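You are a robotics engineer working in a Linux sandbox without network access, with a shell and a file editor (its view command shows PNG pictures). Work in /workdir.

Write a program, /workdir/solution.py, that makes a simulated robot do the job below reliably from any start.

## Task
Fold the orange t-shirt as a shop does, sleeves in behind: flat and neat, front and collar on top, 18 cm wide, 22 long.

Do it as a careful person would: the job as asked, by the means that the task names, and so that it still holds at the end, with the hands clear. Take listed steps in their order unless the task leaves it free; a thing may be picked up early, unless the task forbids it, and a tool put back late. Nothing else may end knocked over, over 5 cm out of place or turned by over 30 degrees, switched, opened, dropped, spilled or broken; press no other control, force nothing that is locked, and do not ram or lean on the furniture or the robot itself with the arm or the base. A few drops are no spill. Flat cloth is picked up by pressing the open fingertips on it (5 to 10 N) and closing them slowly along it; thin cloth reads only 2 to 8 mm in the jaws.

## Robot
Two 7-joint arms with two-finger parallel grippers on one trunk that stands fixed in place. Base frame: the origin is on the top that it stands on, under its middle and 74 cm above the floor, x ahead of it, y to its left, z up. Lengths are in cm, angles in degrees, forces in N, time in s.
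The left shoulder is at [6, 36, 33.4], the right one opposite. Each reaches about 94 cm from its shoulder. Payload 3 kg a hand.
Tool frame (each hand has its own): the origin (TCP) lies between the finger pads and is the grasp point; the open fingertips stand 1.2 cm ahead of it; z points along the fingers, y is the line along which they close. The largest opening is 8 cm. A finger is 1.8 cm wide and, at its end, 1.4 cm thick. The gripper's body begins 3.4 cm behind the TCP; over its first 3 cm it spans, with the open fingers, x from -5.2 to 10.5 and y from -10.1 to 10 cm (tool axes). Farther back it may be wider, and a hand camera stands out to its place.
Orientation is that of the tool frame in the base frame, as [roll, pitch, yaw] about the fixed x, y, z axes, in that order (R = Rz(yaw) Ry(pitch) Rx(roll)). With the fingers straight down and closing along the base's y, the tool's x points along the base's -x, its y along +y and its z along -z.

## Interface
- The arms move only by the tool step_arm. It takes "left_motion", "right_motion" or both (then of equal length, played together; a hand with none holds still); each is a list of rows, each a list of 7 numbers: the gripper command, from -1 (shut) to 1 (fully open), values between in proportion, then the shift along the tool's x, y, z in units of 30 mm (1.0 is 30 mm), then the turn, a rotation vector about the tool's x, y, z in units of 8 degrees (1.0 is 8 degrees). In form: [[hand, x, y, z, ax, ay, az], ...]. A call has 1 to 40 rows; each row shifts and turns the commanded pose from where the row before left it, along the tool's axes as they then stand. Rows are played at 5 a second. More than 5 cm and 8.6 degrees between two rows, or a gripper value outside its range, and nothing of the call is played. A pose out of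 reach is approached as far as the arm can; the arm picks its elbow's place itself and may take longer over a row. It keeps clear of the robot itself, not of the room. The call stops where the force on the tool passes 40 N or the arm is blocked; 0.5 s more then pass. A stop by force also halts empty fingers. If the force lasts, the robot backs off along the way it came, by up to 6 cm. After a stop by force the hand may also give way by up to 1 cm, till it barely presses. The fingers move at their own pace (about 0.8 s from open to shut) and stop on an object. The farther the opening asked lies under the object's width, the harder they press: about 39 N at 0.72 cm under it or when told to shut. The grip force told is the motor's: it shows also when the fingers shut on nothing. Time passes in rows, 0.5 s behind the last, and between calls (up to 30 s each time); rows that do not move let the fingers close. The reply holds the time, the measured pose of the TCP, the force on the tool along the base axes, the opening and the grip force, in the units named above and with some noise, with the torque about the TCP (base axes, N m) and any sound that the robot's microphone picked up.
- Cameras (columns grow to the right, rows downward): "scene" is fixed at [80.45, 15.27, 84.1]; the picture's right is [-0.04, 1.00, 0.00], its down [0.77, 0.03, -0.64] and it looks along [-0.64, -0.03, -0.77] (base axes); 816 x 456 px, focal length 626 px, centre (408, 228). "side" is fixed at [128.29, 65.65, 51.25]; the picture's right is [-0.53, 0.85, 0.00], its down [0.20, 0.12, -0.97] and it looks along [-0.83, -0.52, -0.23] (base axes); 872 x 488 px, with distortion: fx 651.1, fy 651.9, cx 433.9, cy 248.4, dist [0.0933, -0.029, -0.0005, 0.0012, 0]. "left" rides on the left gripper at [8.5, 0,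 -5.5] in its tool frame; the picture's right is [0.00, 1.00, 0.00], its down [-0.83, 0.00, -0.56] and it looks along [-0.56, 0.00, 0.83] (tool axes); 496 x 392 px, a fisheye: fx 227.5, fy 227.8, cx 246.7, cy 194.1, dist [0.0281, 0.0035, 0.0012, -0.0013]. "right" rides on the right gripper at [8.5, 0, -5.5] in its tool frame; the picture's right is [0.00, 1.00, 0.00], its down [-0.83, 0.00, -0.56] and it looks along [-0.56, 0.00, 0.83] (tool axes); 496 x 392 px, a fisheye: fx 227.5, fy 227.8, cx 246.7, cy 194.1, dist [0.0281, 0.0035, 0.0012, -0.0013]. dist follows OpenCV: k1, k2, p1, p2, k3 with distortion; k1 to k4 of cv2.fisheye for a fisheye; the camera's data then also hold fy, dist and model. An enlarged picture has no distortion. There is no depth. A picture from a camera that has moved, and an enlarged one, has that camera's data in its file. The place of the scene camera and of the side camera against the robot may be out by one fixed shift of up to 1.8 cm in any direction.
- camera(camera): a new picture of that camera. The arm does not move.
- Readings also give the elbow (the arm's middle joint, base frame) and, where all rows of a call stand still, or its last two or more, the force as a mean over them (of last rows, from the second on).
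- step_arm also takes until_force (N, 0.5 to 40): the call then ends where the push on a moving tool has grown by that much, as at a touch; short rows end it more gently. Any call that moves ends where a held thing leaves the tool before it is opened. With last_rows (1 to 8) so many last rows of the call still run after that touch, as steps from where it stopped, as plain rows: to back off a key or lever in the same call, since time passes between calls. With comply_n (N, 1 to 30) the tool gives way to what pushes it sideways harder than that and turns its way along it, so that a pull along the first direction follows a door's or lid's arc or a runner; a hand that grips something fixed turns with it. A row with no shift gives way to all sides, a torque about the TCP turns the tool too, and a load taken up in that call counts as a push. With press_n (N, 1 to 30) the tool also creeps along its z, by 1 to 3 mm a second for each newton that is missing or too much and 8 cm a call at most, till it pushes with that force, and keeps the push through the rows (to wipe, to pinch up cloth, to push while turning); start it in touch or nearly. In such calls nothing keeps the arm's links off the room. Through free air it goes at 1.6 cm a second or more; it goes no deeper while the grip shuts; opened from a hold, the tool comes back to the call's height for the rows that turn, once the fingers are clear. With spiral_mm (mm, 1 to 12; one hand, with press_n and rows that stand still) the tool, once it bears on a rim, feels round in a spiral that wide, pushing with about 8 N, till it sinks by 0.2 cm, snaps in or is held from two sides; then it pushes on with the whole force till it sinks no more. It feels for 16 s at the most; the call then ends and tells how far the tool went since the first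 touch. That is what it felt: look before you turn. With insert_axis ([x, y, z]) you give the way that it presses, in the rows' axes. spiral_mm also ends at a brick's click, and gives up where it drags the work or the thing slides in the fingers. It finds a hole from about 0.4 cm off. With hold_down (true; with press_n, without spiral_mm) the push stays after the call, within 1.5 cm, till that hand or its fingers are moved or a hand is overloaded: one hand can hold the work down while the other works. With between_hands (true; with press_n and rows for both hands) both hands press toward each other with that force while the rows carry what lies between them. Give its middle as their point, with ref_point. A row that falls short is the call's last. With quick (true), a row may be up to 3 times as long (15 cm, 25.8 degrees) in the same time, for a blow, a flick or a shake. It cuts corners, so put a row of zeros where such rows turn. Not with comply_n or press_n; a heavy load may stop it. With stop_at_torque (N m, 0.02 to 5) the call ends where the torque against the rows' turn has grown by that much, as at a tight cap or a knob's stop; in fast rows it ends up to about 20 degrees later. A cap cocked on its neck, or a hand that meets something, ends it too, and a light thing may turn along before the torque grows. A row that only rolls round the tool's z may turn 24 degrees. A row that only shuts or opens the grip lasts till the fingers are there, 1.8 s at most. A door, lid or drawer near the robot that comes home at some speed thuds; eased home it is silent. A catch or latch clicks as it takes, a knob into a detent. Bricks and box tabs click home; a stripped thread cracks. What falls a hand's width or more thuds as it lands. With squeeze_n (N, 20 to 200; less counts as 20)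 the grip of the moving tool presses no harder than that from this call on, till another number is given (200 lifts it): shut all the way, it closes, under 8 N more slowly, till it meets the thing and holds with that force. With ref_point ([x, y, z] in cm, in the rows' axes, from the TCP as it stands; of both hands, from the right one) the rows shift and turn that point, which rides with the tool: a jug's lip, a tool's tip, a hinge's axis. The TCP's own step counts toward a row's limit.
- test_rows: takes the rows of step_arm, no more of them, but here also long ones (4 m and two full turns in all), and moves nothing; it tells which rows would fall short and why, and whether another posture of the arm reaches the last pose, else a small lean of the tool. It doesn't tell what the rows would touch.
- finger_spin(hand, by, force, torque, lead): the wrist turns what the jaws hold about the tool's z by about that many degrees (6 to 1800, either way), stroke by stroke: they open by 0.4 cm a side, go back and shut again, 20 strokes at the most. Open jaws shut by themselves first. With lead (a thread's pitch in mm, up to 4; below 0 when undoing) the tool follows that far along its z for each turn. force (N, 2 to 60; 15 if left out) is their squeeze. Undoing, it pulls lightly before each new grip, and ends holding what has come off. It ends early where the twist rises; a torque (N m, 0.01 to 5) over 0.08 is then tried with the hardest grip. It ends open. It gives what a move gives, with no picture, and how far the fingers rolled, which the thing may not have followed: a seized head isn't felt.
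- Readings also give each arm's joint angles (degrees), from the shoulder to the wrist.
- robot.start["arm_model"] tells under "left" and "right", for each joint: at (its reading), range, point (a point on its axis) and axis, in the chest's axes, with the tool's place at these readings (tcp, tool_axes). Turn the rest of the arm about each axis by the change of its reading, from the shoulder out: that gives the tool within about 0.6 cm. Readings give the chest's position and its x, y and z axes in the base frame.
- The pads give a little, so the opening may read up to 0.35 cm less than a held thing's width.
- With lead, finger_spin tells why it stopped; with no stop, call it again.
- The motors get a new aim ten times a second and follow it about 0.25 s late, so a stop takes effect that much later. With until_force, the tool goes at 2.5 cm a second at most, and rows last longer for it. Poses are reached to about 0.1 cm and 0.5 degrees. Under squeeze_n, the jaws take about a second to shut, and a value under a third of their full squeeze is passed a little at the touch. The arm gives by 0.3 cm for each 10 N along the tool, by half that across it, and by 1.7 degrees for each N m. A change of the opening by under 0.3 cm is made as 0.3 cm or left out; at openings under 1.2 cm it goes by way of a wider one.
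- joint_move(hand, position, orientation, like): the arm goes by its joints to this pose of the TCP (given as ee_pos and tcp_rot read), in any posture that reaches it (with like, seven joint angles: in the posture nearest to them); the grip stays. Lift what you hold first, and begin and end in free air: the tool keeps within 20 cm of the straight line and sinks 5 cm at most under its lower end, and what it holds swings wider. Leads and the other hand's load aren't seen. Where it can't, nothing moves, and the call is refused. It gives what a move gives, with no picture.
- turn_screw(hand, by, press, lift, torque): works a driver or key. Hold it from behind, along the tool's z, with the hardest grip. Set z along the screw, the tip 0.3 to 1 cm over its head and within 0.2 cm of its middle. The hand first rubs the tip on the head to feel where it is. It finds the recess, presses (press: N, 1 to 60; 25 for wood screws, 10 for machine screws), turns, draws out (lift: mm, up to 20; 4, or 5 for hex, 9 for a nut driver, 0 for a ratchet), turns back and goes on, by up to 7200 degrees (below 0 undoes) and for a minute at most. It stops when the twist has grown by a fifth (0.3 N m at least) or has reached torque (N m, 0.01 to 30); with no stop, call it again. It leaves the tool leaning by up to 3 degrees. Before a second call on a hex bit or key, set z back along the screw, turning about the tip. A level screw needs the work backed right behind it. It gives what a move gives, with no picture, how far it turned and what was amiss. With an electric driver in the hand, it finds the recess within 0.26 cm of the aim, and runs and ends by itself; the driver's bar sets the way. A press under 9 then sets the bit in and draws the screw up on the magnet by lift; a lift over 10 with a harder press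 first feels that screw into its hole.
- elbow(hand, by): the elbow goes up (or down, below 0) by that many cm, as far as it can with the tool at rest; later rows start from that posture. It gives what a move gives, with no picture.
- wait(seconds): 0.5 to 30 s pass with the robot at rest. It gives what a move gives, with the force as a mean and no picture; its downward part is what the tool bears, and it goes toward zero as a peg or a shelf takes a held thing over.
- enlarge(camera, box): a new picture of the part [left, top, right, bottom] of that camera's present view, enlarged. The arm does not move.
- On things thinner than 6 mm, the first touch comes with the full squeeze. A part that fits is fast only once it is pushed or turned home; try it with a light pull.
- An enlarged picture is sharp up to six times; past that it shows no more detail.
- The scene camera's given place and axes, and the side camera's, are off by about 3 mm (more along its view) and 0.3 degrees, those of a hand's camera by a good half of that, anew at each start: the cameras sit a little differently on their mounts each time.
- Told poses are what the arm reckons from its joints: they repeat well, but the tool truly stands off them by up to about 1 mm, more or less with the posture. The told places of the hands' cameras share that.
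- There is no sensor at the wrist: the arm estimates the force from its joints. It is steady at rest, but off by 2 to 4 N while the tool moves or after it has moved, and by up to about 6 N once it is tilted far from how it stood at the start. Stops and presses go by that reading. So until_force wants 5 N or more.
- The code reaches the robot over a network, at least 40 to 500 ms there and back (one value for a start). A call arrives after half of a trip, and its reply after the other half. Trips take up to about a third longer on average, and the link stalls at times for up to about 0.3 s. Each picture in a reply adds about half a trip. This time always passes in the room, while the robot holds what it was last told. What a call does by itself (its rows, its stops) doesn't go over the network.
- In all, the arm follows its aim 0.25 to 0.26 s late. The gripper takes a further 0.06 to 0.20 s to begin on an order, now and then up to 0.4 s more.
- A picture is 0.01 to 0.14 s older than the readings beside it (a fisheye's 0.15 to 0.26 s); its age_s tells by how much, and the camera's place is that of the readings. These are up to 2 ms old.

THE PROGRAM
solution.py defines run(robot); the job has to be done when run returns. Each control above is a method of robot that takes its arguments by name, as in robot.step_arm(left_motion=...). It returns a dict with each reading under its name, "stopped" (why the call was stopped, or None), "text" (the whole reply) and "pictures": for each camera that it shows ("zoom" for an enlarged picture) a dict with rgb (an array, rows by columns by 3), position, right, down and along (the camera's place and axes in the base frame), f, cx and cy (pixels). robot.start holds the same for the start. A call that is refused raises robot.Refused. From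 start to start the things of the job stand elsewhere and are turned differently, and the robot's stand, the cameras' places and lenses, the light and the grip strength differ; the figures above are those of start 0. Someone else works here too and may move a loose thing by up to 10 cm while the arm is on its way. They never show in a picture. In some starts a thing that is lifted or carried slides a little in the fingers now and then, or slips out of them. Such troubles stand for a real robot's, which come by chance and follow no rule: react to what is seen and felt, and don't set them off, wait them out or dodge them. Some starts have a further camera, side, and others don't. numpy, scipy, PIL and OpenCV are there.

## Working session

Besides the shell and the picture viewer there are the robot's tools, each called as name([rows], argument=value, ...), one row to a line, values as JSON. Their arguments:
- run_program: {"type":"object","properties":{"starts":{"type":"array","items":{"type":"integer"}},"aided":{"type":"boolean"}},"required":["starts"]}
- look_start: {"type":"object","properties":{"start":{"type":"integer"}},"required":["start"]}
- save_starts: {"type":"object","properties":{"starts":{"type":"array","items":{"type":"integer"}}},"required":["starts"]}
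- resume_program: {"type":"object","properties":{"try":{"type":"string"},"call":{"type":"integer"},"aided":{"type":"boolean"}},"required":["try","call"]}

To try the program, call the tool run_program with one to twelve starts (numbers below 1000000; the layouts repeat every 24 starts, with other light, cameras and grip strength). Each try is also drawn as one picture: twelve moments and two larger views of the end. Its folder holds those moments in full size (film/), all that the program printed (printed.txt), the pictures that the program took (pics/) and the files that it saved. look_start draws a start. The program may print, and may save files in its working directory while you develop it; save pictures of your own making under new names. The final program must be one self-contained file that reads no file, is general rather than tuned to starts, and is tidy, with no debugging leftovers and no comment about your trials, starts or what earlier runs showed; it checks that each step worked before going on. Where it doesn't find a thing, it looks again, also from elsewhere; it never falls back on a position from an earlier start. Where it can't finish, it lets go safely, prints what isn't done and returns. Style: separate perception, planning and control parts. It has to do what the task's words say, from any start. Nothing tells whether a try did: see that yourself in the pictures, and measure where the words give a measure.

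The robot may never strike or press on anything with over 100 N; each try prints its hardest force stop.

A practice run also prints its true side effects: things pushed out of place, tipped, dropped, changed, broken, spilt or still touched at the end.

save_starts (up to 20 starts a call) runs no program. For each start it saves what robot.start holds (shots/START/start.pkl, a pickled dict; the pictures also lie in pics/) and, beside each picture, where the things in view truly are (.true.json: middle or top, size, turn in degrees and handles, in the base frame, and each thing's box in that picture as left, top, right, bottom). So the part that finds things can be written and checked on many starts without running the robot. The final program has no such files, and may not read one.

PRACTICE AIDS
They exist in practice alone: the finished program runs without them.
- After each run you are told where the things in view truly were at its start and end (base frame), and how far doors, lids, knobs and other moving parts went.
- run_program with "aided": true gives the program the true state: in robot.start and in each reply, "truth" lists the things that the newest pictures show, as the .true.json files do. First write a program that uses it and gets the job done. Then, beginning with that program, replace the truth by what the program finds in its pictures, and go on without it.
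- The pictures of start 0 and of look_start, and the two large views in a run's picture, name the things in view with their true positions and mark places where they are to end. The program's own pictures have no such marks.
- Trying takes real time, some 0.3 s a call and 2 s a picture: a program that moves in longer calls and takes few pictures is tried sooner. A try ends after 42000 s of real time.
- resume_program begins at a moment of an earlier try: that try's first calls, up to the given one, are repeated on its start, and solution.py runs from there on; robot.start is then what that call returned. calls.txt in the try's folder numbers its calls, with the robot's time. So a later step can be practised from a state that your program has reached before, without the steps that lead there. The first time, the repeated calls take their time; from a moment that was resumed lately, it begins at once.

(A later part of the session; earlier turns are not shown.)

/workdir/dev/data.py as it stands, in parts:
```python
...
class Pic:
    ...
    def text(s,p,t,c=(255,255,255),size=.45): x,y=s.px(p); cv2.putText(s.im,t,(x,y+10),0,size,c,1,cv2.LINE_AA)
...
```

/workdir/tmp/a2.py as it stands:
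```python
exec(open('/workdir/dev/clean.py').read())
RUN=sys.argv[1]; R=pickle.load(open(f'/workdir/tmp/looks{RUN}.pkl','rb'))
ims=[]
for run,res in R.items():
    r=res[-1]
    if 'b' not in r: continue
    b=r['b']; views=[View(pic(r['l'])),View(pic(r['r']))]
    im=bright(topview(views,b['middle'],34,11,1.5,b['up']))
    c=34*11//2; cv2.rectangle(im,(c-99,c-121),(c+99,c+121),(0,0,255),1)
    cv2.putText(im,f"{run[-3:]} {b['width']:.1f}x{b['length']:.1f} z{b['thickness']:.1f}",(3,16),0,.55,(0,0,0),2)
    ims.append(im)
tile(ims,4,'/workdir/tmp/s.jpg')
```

run_program(starts=[288,289,291,293,296,299,301,302,305,308,310,311])

```text
start 288: the program ran to its end; ended at 2378 s after 921 calls; force stops 0; side effects: none; picture: runs/043_start288/film.png
truly, at the start (base frame, cm): orange t-shirt middle [18.6, -0.2, 2.8], its own corners (two of the hem, then the upper outer ends) [[20.6, 6.0, 0.2], [11.8, 3.4, 0.2], [9.0, 0.4, 0.1], [27.0, 3.9, 0.1]], the middle of its top edge [16.3, -10.1, 0.2], 21% lying open
truly, at the end (base frame, cm): orange t-shirt middle [27.0, -7.6, 1.6], its own corners (two of the hem, then the upper outer ends) [[36.3, -12.6, 0.3], [22.9, -13.9, 0.2], [31.8, -14.6, 0.1], [20.7, -11.6, 2.0]], the middle of its top edge [26.0, -17.6, 0.6], 25% lying open
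Starting over: with its sides folded the shirt is 20.6 cm wide, 42.2 cm long and 1.7 cm thick, and not tidy.
step 10 failed: there is no cloth between the fingers
step 12 failed: there is no cloth between the fingers
step 13 failed: there is no cloth between the fingers
Starting over: the shirt is 21.8 cm wide, 22.7 cm long and 3.7 cm thick, and not neat.
step 21 failed: there is no cloth between the fingers
The shirt is folded, front on top, 19.2 cm wide, 22.7 cm long and 3.0 cm thick.

start 289: the program ran to its end; ended at 801 s after 394 calls; force stops 1, the hardest at 40 N; side effects: none; picture: runs/043_start289/film.png
truly, at the start (base frame, cm): orange t-shirt middle [22.6, -6.6, 2.8], its own corners (two of the hem, then the upper outer ends) [[19.9, -12.6, 0.2], [29.0, -11.0, 0.2], [32.1, -8.3, 0.1], [13.8, -9.9, 0.1]], the middle of its top edge [25.9, 3.0, 0.2], 20% lying open; small screen middle [33.5, -61.0, 11.3], turned -90.0 degrees
truly, at the end (base frame, cm): orange t-shirt middle [35.0, 9.6, 1.5], its own corners (two of the hem, then the upper outer ends) [[33.9, 12.6, 0.1], [42.3, 13.0, 0.1], [31.6, 12.4, 2.2], [40.1, 13.8, 2.5]], the middle of its top edge [33.5, 19.8, 0.2], 24% lying open
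Starting over: the shirt is 20.8 cm wide, 24.2 cm long and 2.3 cm thick, and not neat.
step 10 failed: there is no cloth between the fingers
Starting over: with its sides folded the shirt is 21.8 cm wide, 40.7 cm long and 1.5 cm thick, and not tidy.
The shirt is folded, front on top, 18.7 cm wide, 22.8 cm long and 2.6 cm thick.

start 291: the program ran to its end; ended at 244 s after 142 calls; force stops 0; side effects: none; picture: runs/043_start291/film.png
truly, at the start (base frame, cm): orange t-shirt middle [18.3, 10.7, 2.8], its own corners (two of the hem, then the upper outer ends) [[18.1, 17.2, 0.2], [10.6, 11.8, 0.2], [9.0, 8.1, 0.1], [24.8, 17.4, 0.1]], the middle of its top edge [19.4, 0.5, 0.2], 20% lying open
truly, at the end (base frame, cm): orange t-shirt middle [33.0, -7.4, 1.4], its own corners (two of the hem, then the upper outer ends) [[42.8, -12.7, 1.0], [27.0, -12.7, 0.1], [37.9, -10.0, 2.1], [30.3, -11.4, 2.2]], the middle of its top edge [30.1, -17.5, 0.3], 26% lying open
The shirt is folded, front on top, 19.5 cm wide, 23.3 cm long and 2.4 cm thick.

start 293: the program ran to its end; ended at 294 s after 157 calls; force stops 0; side effects: none; picture: runs/043_start293/film.png
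truly, at the start (base frame, cm): orange t-shirt middle [19.9, 5.1, 2.8], its own corners (two of the hem, then the upper outer ends) [[23.4, 10.7, 0.2], [14.2, 10.4, 0.2], [10.7, 8.3, 0.1], [29.0, 7.0, 0.1]], the middle of its top edge [15.1, -3.8, 0.2], 20% lying open
truly, at the end (base frame, cm): orange t-shirt middle [32.0, -8.4, 1.4], its own corners (two of the hem, then the upper outer ends) [[38.1, -9.9, 0.1], [30.0, -10.4, 0.1], [36.1, -13.5, 1.7], [27.0, -12.4, 2.2]], the middle of its top edge [29.8, -19.3, 0.2], 26% lying open
step 2 failed: there is no cloth between the fingers
The shirt is folded, front on top, 19.3 cm wide, 22.8 cm long and 2.5 cm thick.

start 296: the program ran to its end; ended at 283 s after 142 calls; force stops 0; side effects: none; picture: runs/043_start296/film.png
truly, at the start (base frame, cm): orange t-shirt middle [20.1, 8.9, 2.8], its own corners (two of the hem, then the upper outer ends) [[24.0, 14.2, 0.2], [14.8, 14.5, 0.2], [11.2, 12.6, 0.1], [29.4, 10.2, 0.1]], the middle of its top edge [14.8, 0.2, 0.2], 20% lying open
truly, at the end (base frame, cm): orange t-shirt middle [32.9, -8.2, 1.5], its own corners (two of the hem, then the upper outer ends) [[37.0, -10.6, 0.2], [30.2, -11.1, 0.1], [37.2, -12.9, 2.2], [30.0, -12.3, 2.8]], the middle of its top edge [31.2, -18.9, 0.3], 26% lying open
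The shirt is folded, front on top, 19.9 cm wide, 22.5 cm long and 2.5 cm thick.

start 299: the program ran to its end; ended at 210 s after 120 calls; force stops 0; side effects: none; picture: runs/043_start299/film.png
truly, at the start (base frame, cm): orange t-shirt middle [25.6, 4.4, 2.8], its own corners (two of the hem, then the upper outer ends) [[24.8, -2.1, 0.2], [32.9, 2.1, 0.2], [35.1, 5.5, 0.1], [18.1, -1.3, 0.1]], the middle of its top edge [26.0, 14.5, 0.2], 21% lying open
truly, at the end (base frame, cm): orange t-shirt middle [34.5, -9.1, 1.4], its own corners (two of the hem, then the upper outer ends) [[40.0, -10.3, 0.1], [31.8, -11.7, 0.1], [40.3, -13.2, 2.3], [31.1, -12.4, 2.4]], the middle of its top edge [32.0, -19.1, 0.2], 25% lying open
The shirt is folded, front on top, 18.9 cm wide, 22.8 cm long and 2.0 cm thick.

start 301: the program ran to its end; ended at 841 s after 423 calls; force stops 2, the hardest at 52 N; side effects: none; picture: runs/043_start301/film.png
truly, at the start (base frame, cm): orange t-shirt middle [26.0, 10.3, 2.8], its own corners (two of the hem, then the upper outer ends) [[28.4, 16.4, 0.2], [19.4, 14.4, 0.2], [16.4, 11.7, 0.1], [34.6, 13.9, 0.1]], the middle of its top edge [23.0, 0.6, 0.2], 20% lying open
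truly, at the end (base frame, cm): orange t-shirt middle [32.7, 8.8, 1.5], its own corners (two of the hem, then the upper outer ends) [[33.0, 16.5, 0.2], [36.5, 10.4, 0.3], [26.7, 10.9, 2.6], [38.8, 12.2, 2.2]], the middle of its top edge [32.0, 20.4, 0.2], 25% lying open
Starting over: the shirt is 20.4 cm wide, 22.8 cm long and 2.9 cm thick, and not neat.
The shirt is folded, front on top, 16.9 cm wide, 22.8 cm long and 3.1 cm thick.

start 302: the program ran to its end; ended at 1981 s after 771 calls; force stops 0; side effects: none; picture: runs/043_start302/film.png
truly, at the start (base frame, cm): orange t-shirt middle [18.5, 7.0, 2.8], its own corners (two of the hem, then the upper outer ends) [[20.0, 13.4, 0.2], [11.4, 10.1, 0.2], [8.8, 7.0, 0.1], [26.5, 11.8, 0.1]], the middle of its top edge [16.9, -3.0, 0.2], 21% lying open
truly, at the end (base frame, cm): orange t-shirt middle [31.8, 9.9, 1.4], its own corners (two of the hem, then the upper outer ends) [[30.2, 13.8, 0.2], [37.7, 15.7, 0.3], [27.9, 11.7, 2.5], [36.5, 15.5, 2.2]], the middle of its top edge [31.6, 20.3, 0.2], 26% lying open
Starting over: the shirt is 19.6 cm wide, 23.3 cm long and 2.7 cm thick, and not neat.
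step 12 failed: there is no cloth between the fingers
Starting over: the shirt is 21.5 cm wide, 20.9 cm long and 3.9 cm thick, and not neat.
step 22 failed: there is no cloth between the fingers
Starting over: the shirt is 18.7 cm wide, 23.3 cm long and 4.9 cm thick, and not neat.
The shirt is folded, front on top, 18.7 cm wide, 22.7 cm long and 2.5 cm thick.

start 305: the program ran to its end; ended at 330 s after 160 calls; force stops 0; side effects: none; picture: runs/043_start305/film.png
truly, at the start (base frame, cm): orange t-shirt middle [22.5, 0.2, 2.8], its own corners (two of the hem, then the upper outer ends) [[20.4, -6.0, 0.2], [29.3, -3.5, 0.2], [32.1, -0.5, 0.1], [14.1, -3.9, 0.1]], the middle of its top edge [24.8, 10.1, 0.2], 21% lying open; small screen middle [33.5, -61.0, 11.3], turned -90.0 degrees
truly, at the end (base frame, cm): orange t-shirt middle [34.4, 8.1, 1.3], its own corners (two of the hem, then the upper outer ends) [[28.2, 10.2, 0.1], [36.3, 9.6, 0.1], [27.7, 11.2, 2.5], [38.1, 11.7, 2.1]], the middle of its top edge [36.2, 18.8, 0.3], 26% lying open
The shirt is folded, front on top, 20.0 cm wide, 22.5 cm long and 2.4 cm thick.

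start 308: the program ran to its end; ended at 464 s after 222 calls; force stops 0; side effects: none; picture: runs/043_start308/film.png
truly, at the start (base frame, cm): orange t-shirt middle [19.3, -2.8, 2.8], its own corners (two of the hem, then the upper outer ends) [[23.5, 2.3, 0.2], [14.3, 3.2, 0.2], [10.6, 1.5, 0.1], [28.6, -2.1, 0.1]], the middle of its top edge [13.4, -11.1, 0.2], 20% lying open
truly, at the end (base frame, cm): orange t-shirt middle [32.3, -8.2, 1.4], its own corners (two of the hem, then the upper outer ends) [[40.1, -12.4, 0.2], [25.7, -10.2, 0.1], [36.4, -11.8, 1.8], [27.3, -13.8, 2.0]], the middle of its top edge [33.2, -19.2, 0.2], 28% lying open
The shirt is folded, front on top, 19.4 cm wide, 23.1 cm long and 2.6 cm thick.

start 310: the program ran to its end; ended at 1477 s after 751 calls; force stops 1, the hardest at 51 N; side effects: none; picture: runs/043_start310/film.png
truly, at the start (base frame, cm): orange t-shirt middle [23.5, 14.0, 2.8], its own corners (two of the hem, then the upper outer ends) [[20.6, 8.1, 0.2], [29.7, 9.3, 0.2], [32.9, 11.8, 0.1], [14.6, 11.2, 0.1]], the middle of its top edge [27.4, 23.4, 0.2], 21% lying open
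truly, at the end (base frame, cm): orange t-shirt middle [35.3, 8.7, 1.4], its own corners (two of the hem, then the upper outer ends) [[33.7, 12.2, 0.2], [39.4, 10.5, 0.1], [31.0, 12.6, 2.8], [40.3, 13.6, 1.8]], the middle of its top edge [35.4, 19.1, 0.2], 26% lying open; small screen middle [32.4, -44.1, 11.3], turned -92.0 degrees
Starting over: the shirt is 20.7 cm wide, 23.6 cm long and 2.0 cm thick, and not neat.
step 8 failed: there is no cloth between the fingers
step 10 failed: there is no cloth between the fingers
step 12 failed: there is no cloth between the fingers
Starting over: the shirt is 19.8 cm wide, 21.5 cm long and 5.7 cm thick, and not neat.
Starting over: the shirt is 19.6 cm wide, 23.3 cm long and 5.3 cm thick, and not neat.
step 31 failed: there is no cloth between the fingers
The shirt is folded, front on top, 19.2 cm wide, 23.0 cm long and 1.9 cm thick.

start 311: the program ran to its end; ended at 414 s after 196 calls; force stops 0; side effects: none; picture: runs/043_start311/film.png
truly, at the start (base frame, cm): orange t-shirt middle [19.7, 1.4, 2.8], its own corners (two of the hem, then the upper outer ends) [[20.6, 7.9, 0.2], [12.3, 3.9, 0.2], [10.1, 0.5, 0.1], [27.2, 6.9, 0.1]], the middle of its top edge [19.0, -8.7, 0.2], 20% lying open
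truly, at the end (base frame, cm): orange t-shirt middle [33.0, 8.1, 1.3], its own corners (two of the hem, then the upper outer ends) [[26.8, 14.3, 0.3], [39.2, 13.3, 0.1], [27.7, 11.5, 2.7], [37.7, 11.7, 1.7]], the middle of its top edge [31.9, 18.4, 0.3], 26% lying open
The shirt is folded, front on top, 19.0 cm wide, 22.0 cm long and 2.5 cm thick.
```

```bash
cd /workdir; cmp solution.py bak/solution043.py && echo same
python3 tmp/a1.py 043 | cut -c1-170; python3 tmp/a2.py 043
```

```text
same
043_start288
.........
   #201 S 20.6x42.2 f0.84 z1.7 up-92.........
   #400 S 17.8x43.6 f0.89 z2.1 up-89 -> P 21.8x22.7 f0.81 z3.7 |.........................
   #905 S 18.0x43.0 f0.83 z2.0 up-90 -> P 18.4x23.4 f0.82 z4.4 | 18.4 18.7 18.6 18.9 19.1 19.2
043_start289
.....
   #120 S 18.2x42.0 f0.90 z1.8 up-92 -> P 20.5x22.5 f0.82 z3.5 | 20.7 20.6 20.5 20.6 20.5 20.8.....
   #313 S 21.8x40.7 f0.79 z1.5 up-97..
   #371 S 17.4x44.5 f0.91 z1.5 up90 -> P 18.5x22.3 f0.84 z3.5 | 18.6 18.6 18.7 18.8 18.4 18.7
043_start291
....
   #92 S 18.1x43.2 f0.87 z1.6 up-88 -> P 19.6x22.0 f0.80 z3.6 | 19.5 19.2 19.7 19.6 19.6 19.5
043_start293
.....
   #108 S 17.6x44.2 f0.93 z1.2 up-90 -> P 19.5x22.3 f0.86 z3.1 | 19.3 19.6 19.6 19.5 19.4 19.3
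043_start296
....
   #94 S 17.3x44.7 f0.93 z1.3 up-90 -> P 19.7x21.4 f0.87 z3.5 | 19.6 19.6 19.5 19.4 20.0 19.9
043_start299
...
   #67 S 17.3x43.7 f0.89 z1.5 up-90 -> P 19.2x21.4 f0.83 z2.7 | 19.1 19.1 19.3 19.0 19.2 18.9
043_start301
.........
   #204 S 17.4x43.3 f0.88 z2.2 up-90 -> P 20.5x22.0 f0.82 z3.9 | 20.5 20.5 20.5 20.4 20.4 20.4.....
   #397 S 16.6x43.8 f0.90 z1.7 up90 -> P 16.7x21.7 f0.88 z3.8 | 16.7 16.7 17.1 17.1 16.9 16.9
043_start302
.......
   #159 S 16.9x39.9 f0.89 z2.6 up-88 -> P 18.9x21.7 f0.84 z4.3 | 18.9 19.0 19.0 19.0 19.2 19.6.........
   #428 S 18.0x44.2 f0.91 z2.1 up-89 -> P 21.5x20.9 f0.83 z3.9 |............
   #695 S 17.2x44.2 f0.92 z2.2 up90 -> P 18.7x23.3 f0.85 z4.9 |..
   #761 S 17.7x44.4 f0.91 z1.6 up90 -> P 19.0x21.5 f0.85 z3.4 | 19.1 19.1 18.9 19.0 18.5 18.7
043_start305
.....
   #109 S 19.3x44.2 f0.90 z1.4 up90 -> P 20.0x22.2 f0.85 z3.0 | 20.0 20.0 20.1 20.1 20.1 20.0
043_start308
........
   #181 S 20.0x42.2 f0.85 z1.5 up-90 -> P 19.4x22.3 f0.88 z3.1 | 19.2 19.3 19.3 19.4 19.4 19.4
043_start310
...
   #74 S 19.7x44.0 f0.87 z1.5 up90 -> P 20.8x22.8 f0.85 z2.6 | 20.8 20.7 20.8 20.8 20.7 20.7..........
   #363 S 18.3x44.5 f0.91 z1.3 up-90 -> P 19.7x20.7 f0.83 z2.9 | 19.8 19.8..........
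   #609 S 19.4x44.0 f0.82 z3.1 up-88 -> P 19.6x23.3 f0.81 z5.3 |.....
   #737 S 18.4x44.3 f0.90 z2.2 up89 -> P 18.9x22.6 f0.86 z2.9 | 19.0 19.0 19.0 19.2 18.9 19.2
043_start311
.......
   #151 S 18.6x43.7 f0.88 z1.6 up90 -> P 18.6x20.7 f0.89 z3.7 | 18.7 18.7 18.7 18.8 19.0 19.0
```

View /workdir/tmp/s.jpg

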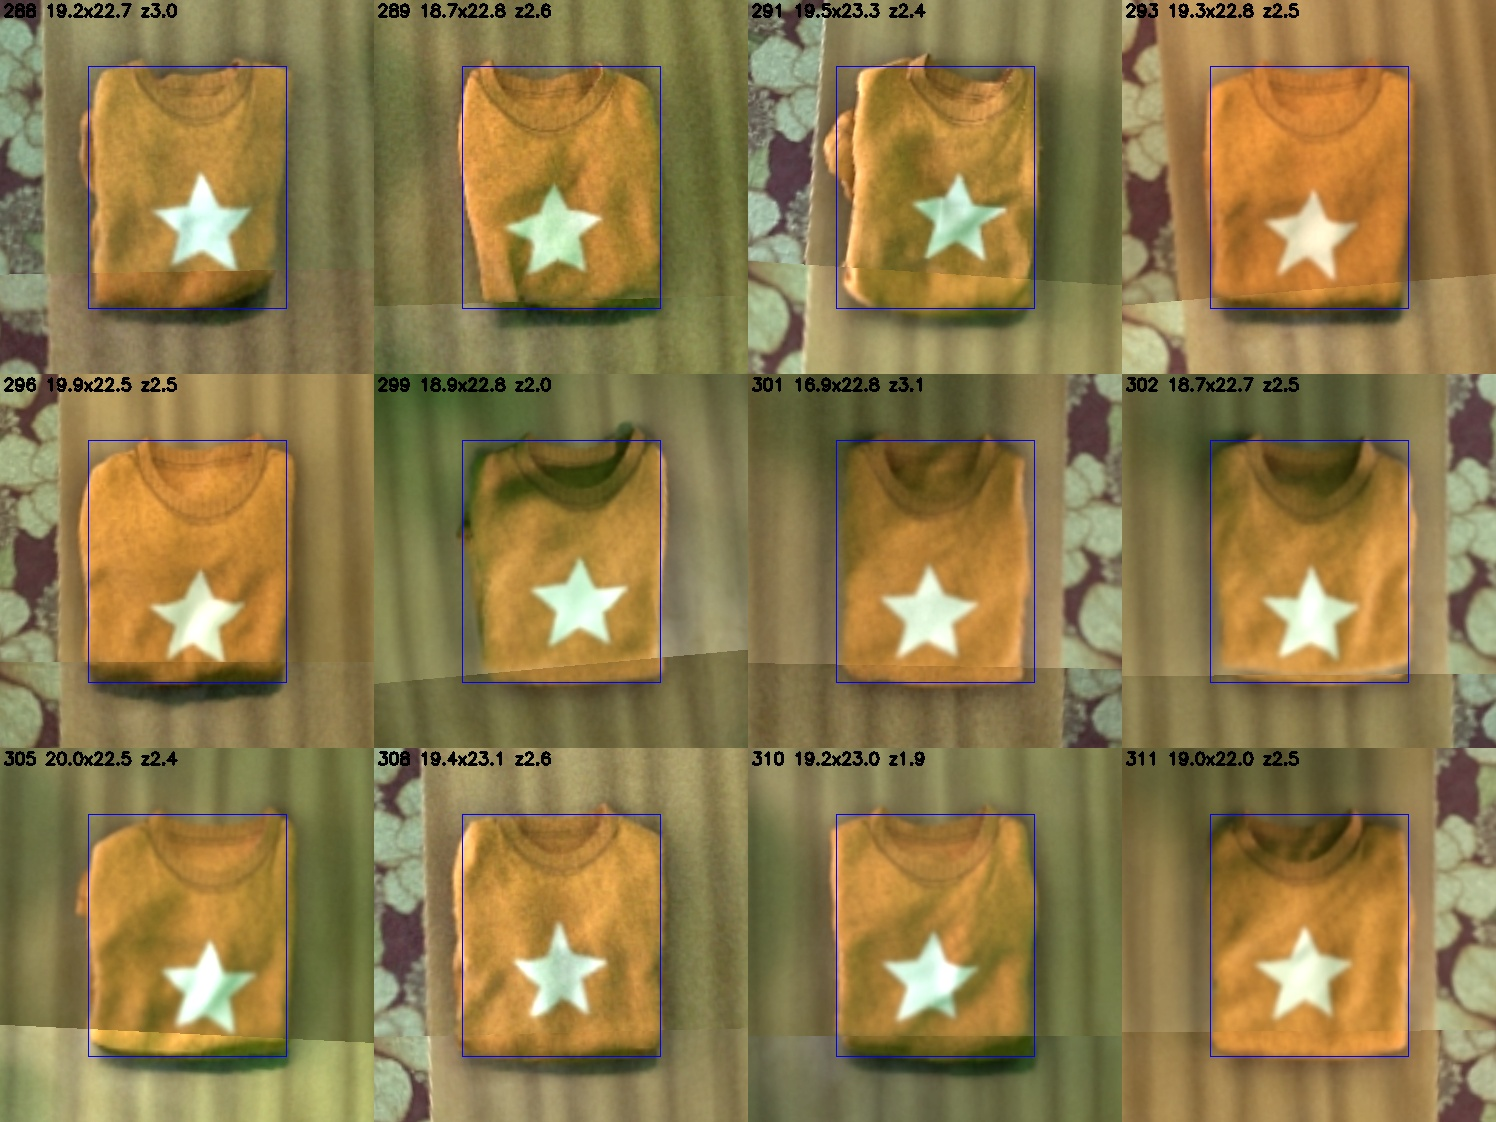

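```bash
cd /workdir; python3 - <<'E'
from PIL import Image, ImageDraw
import glob
fs=sorted(glob.glob('runs/043_start*/film.png'))
W=Image.new('RGB',(1600,1000))
for k,f in enumerate(fs):
    im=Image.open(f).convert('RGB').crop((0,600,640,1000)).resize((533,333)).crop((66,0,466,333))
    ImageDraw.Draw(im).text((4,18),f[14:17],fill=(255,255,0))
    W.paste(im,((k%4)*400,(k//4)*333))
W.save('tmp/t.jpg',quality=90)
E
tail -n 3 runs/043_start291/calls.txt; ls runs/043_start291/film
```

```text
140 243.4 s step_arm
141 243.6 s camera
142 243.8 s camera
00_0s.png
01_27s.png
02_43s.png
03_62s.png
04_74s.png
05_99s.png
06_118s.png
07_145s.png
08_164s.png
09_193s.png
10_216s.png
11_244s.png
```

View /workdir/tmp/t.jpg

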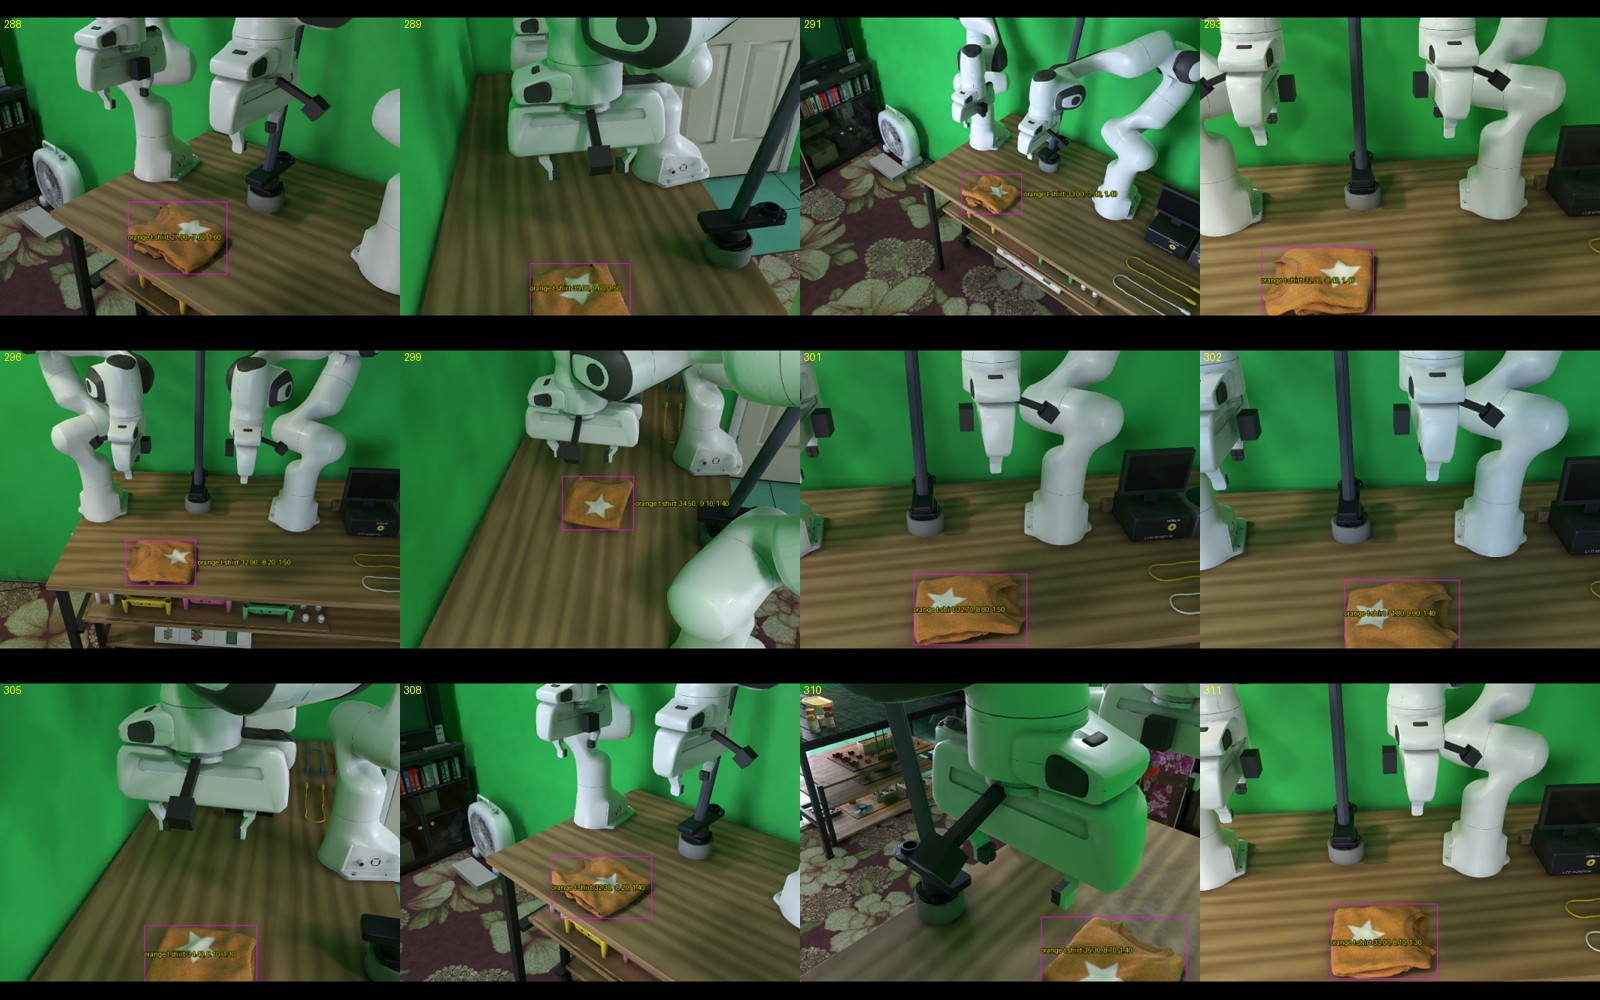

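```bash
cd /workdir; cmp solution.py runs/043_start311/solution.py && echo "identical to the tried file"; sed -n 1,18p solution.py; grep -n -i -E "truth|trial|debug|TODO|pickle|imwrite|\.json|earlier run|start [0-9]" solution.py; grep -c "print(" solution.py; cat runs/043_start*/printed.txt | grep -c "no cloth"; grep -l "no cloth" runs/043_start*/printed.txt | wc -l; grep -l "Starting over" runs/043_start*/printed.txt | wc -l
```

```text
identical to the tried file
"""Fold a crumpled t-shirt the way a shop does, with two arms.

The shirt is hung by two corners and laid down again till it lies flat on its back. It is then lifted by a crease
and laid down on its two sides, lifted by its middle and laid down on its hem half, and patted flat. The hands'
cameras look at the result of every step, and the job starts over when the shirt has not come out neat.

Lengths are in cm and angles in degrees, in the base frame; joint angles are in radians.
"""
import contextlib
import itertools
import time
from dataclasses import dataclass, replace
from functools import partial

import cv2
import numpy as np
from scipy import ndimage
from scipy.spatial.transform import Rotation as Rot
7
12
5
5
```

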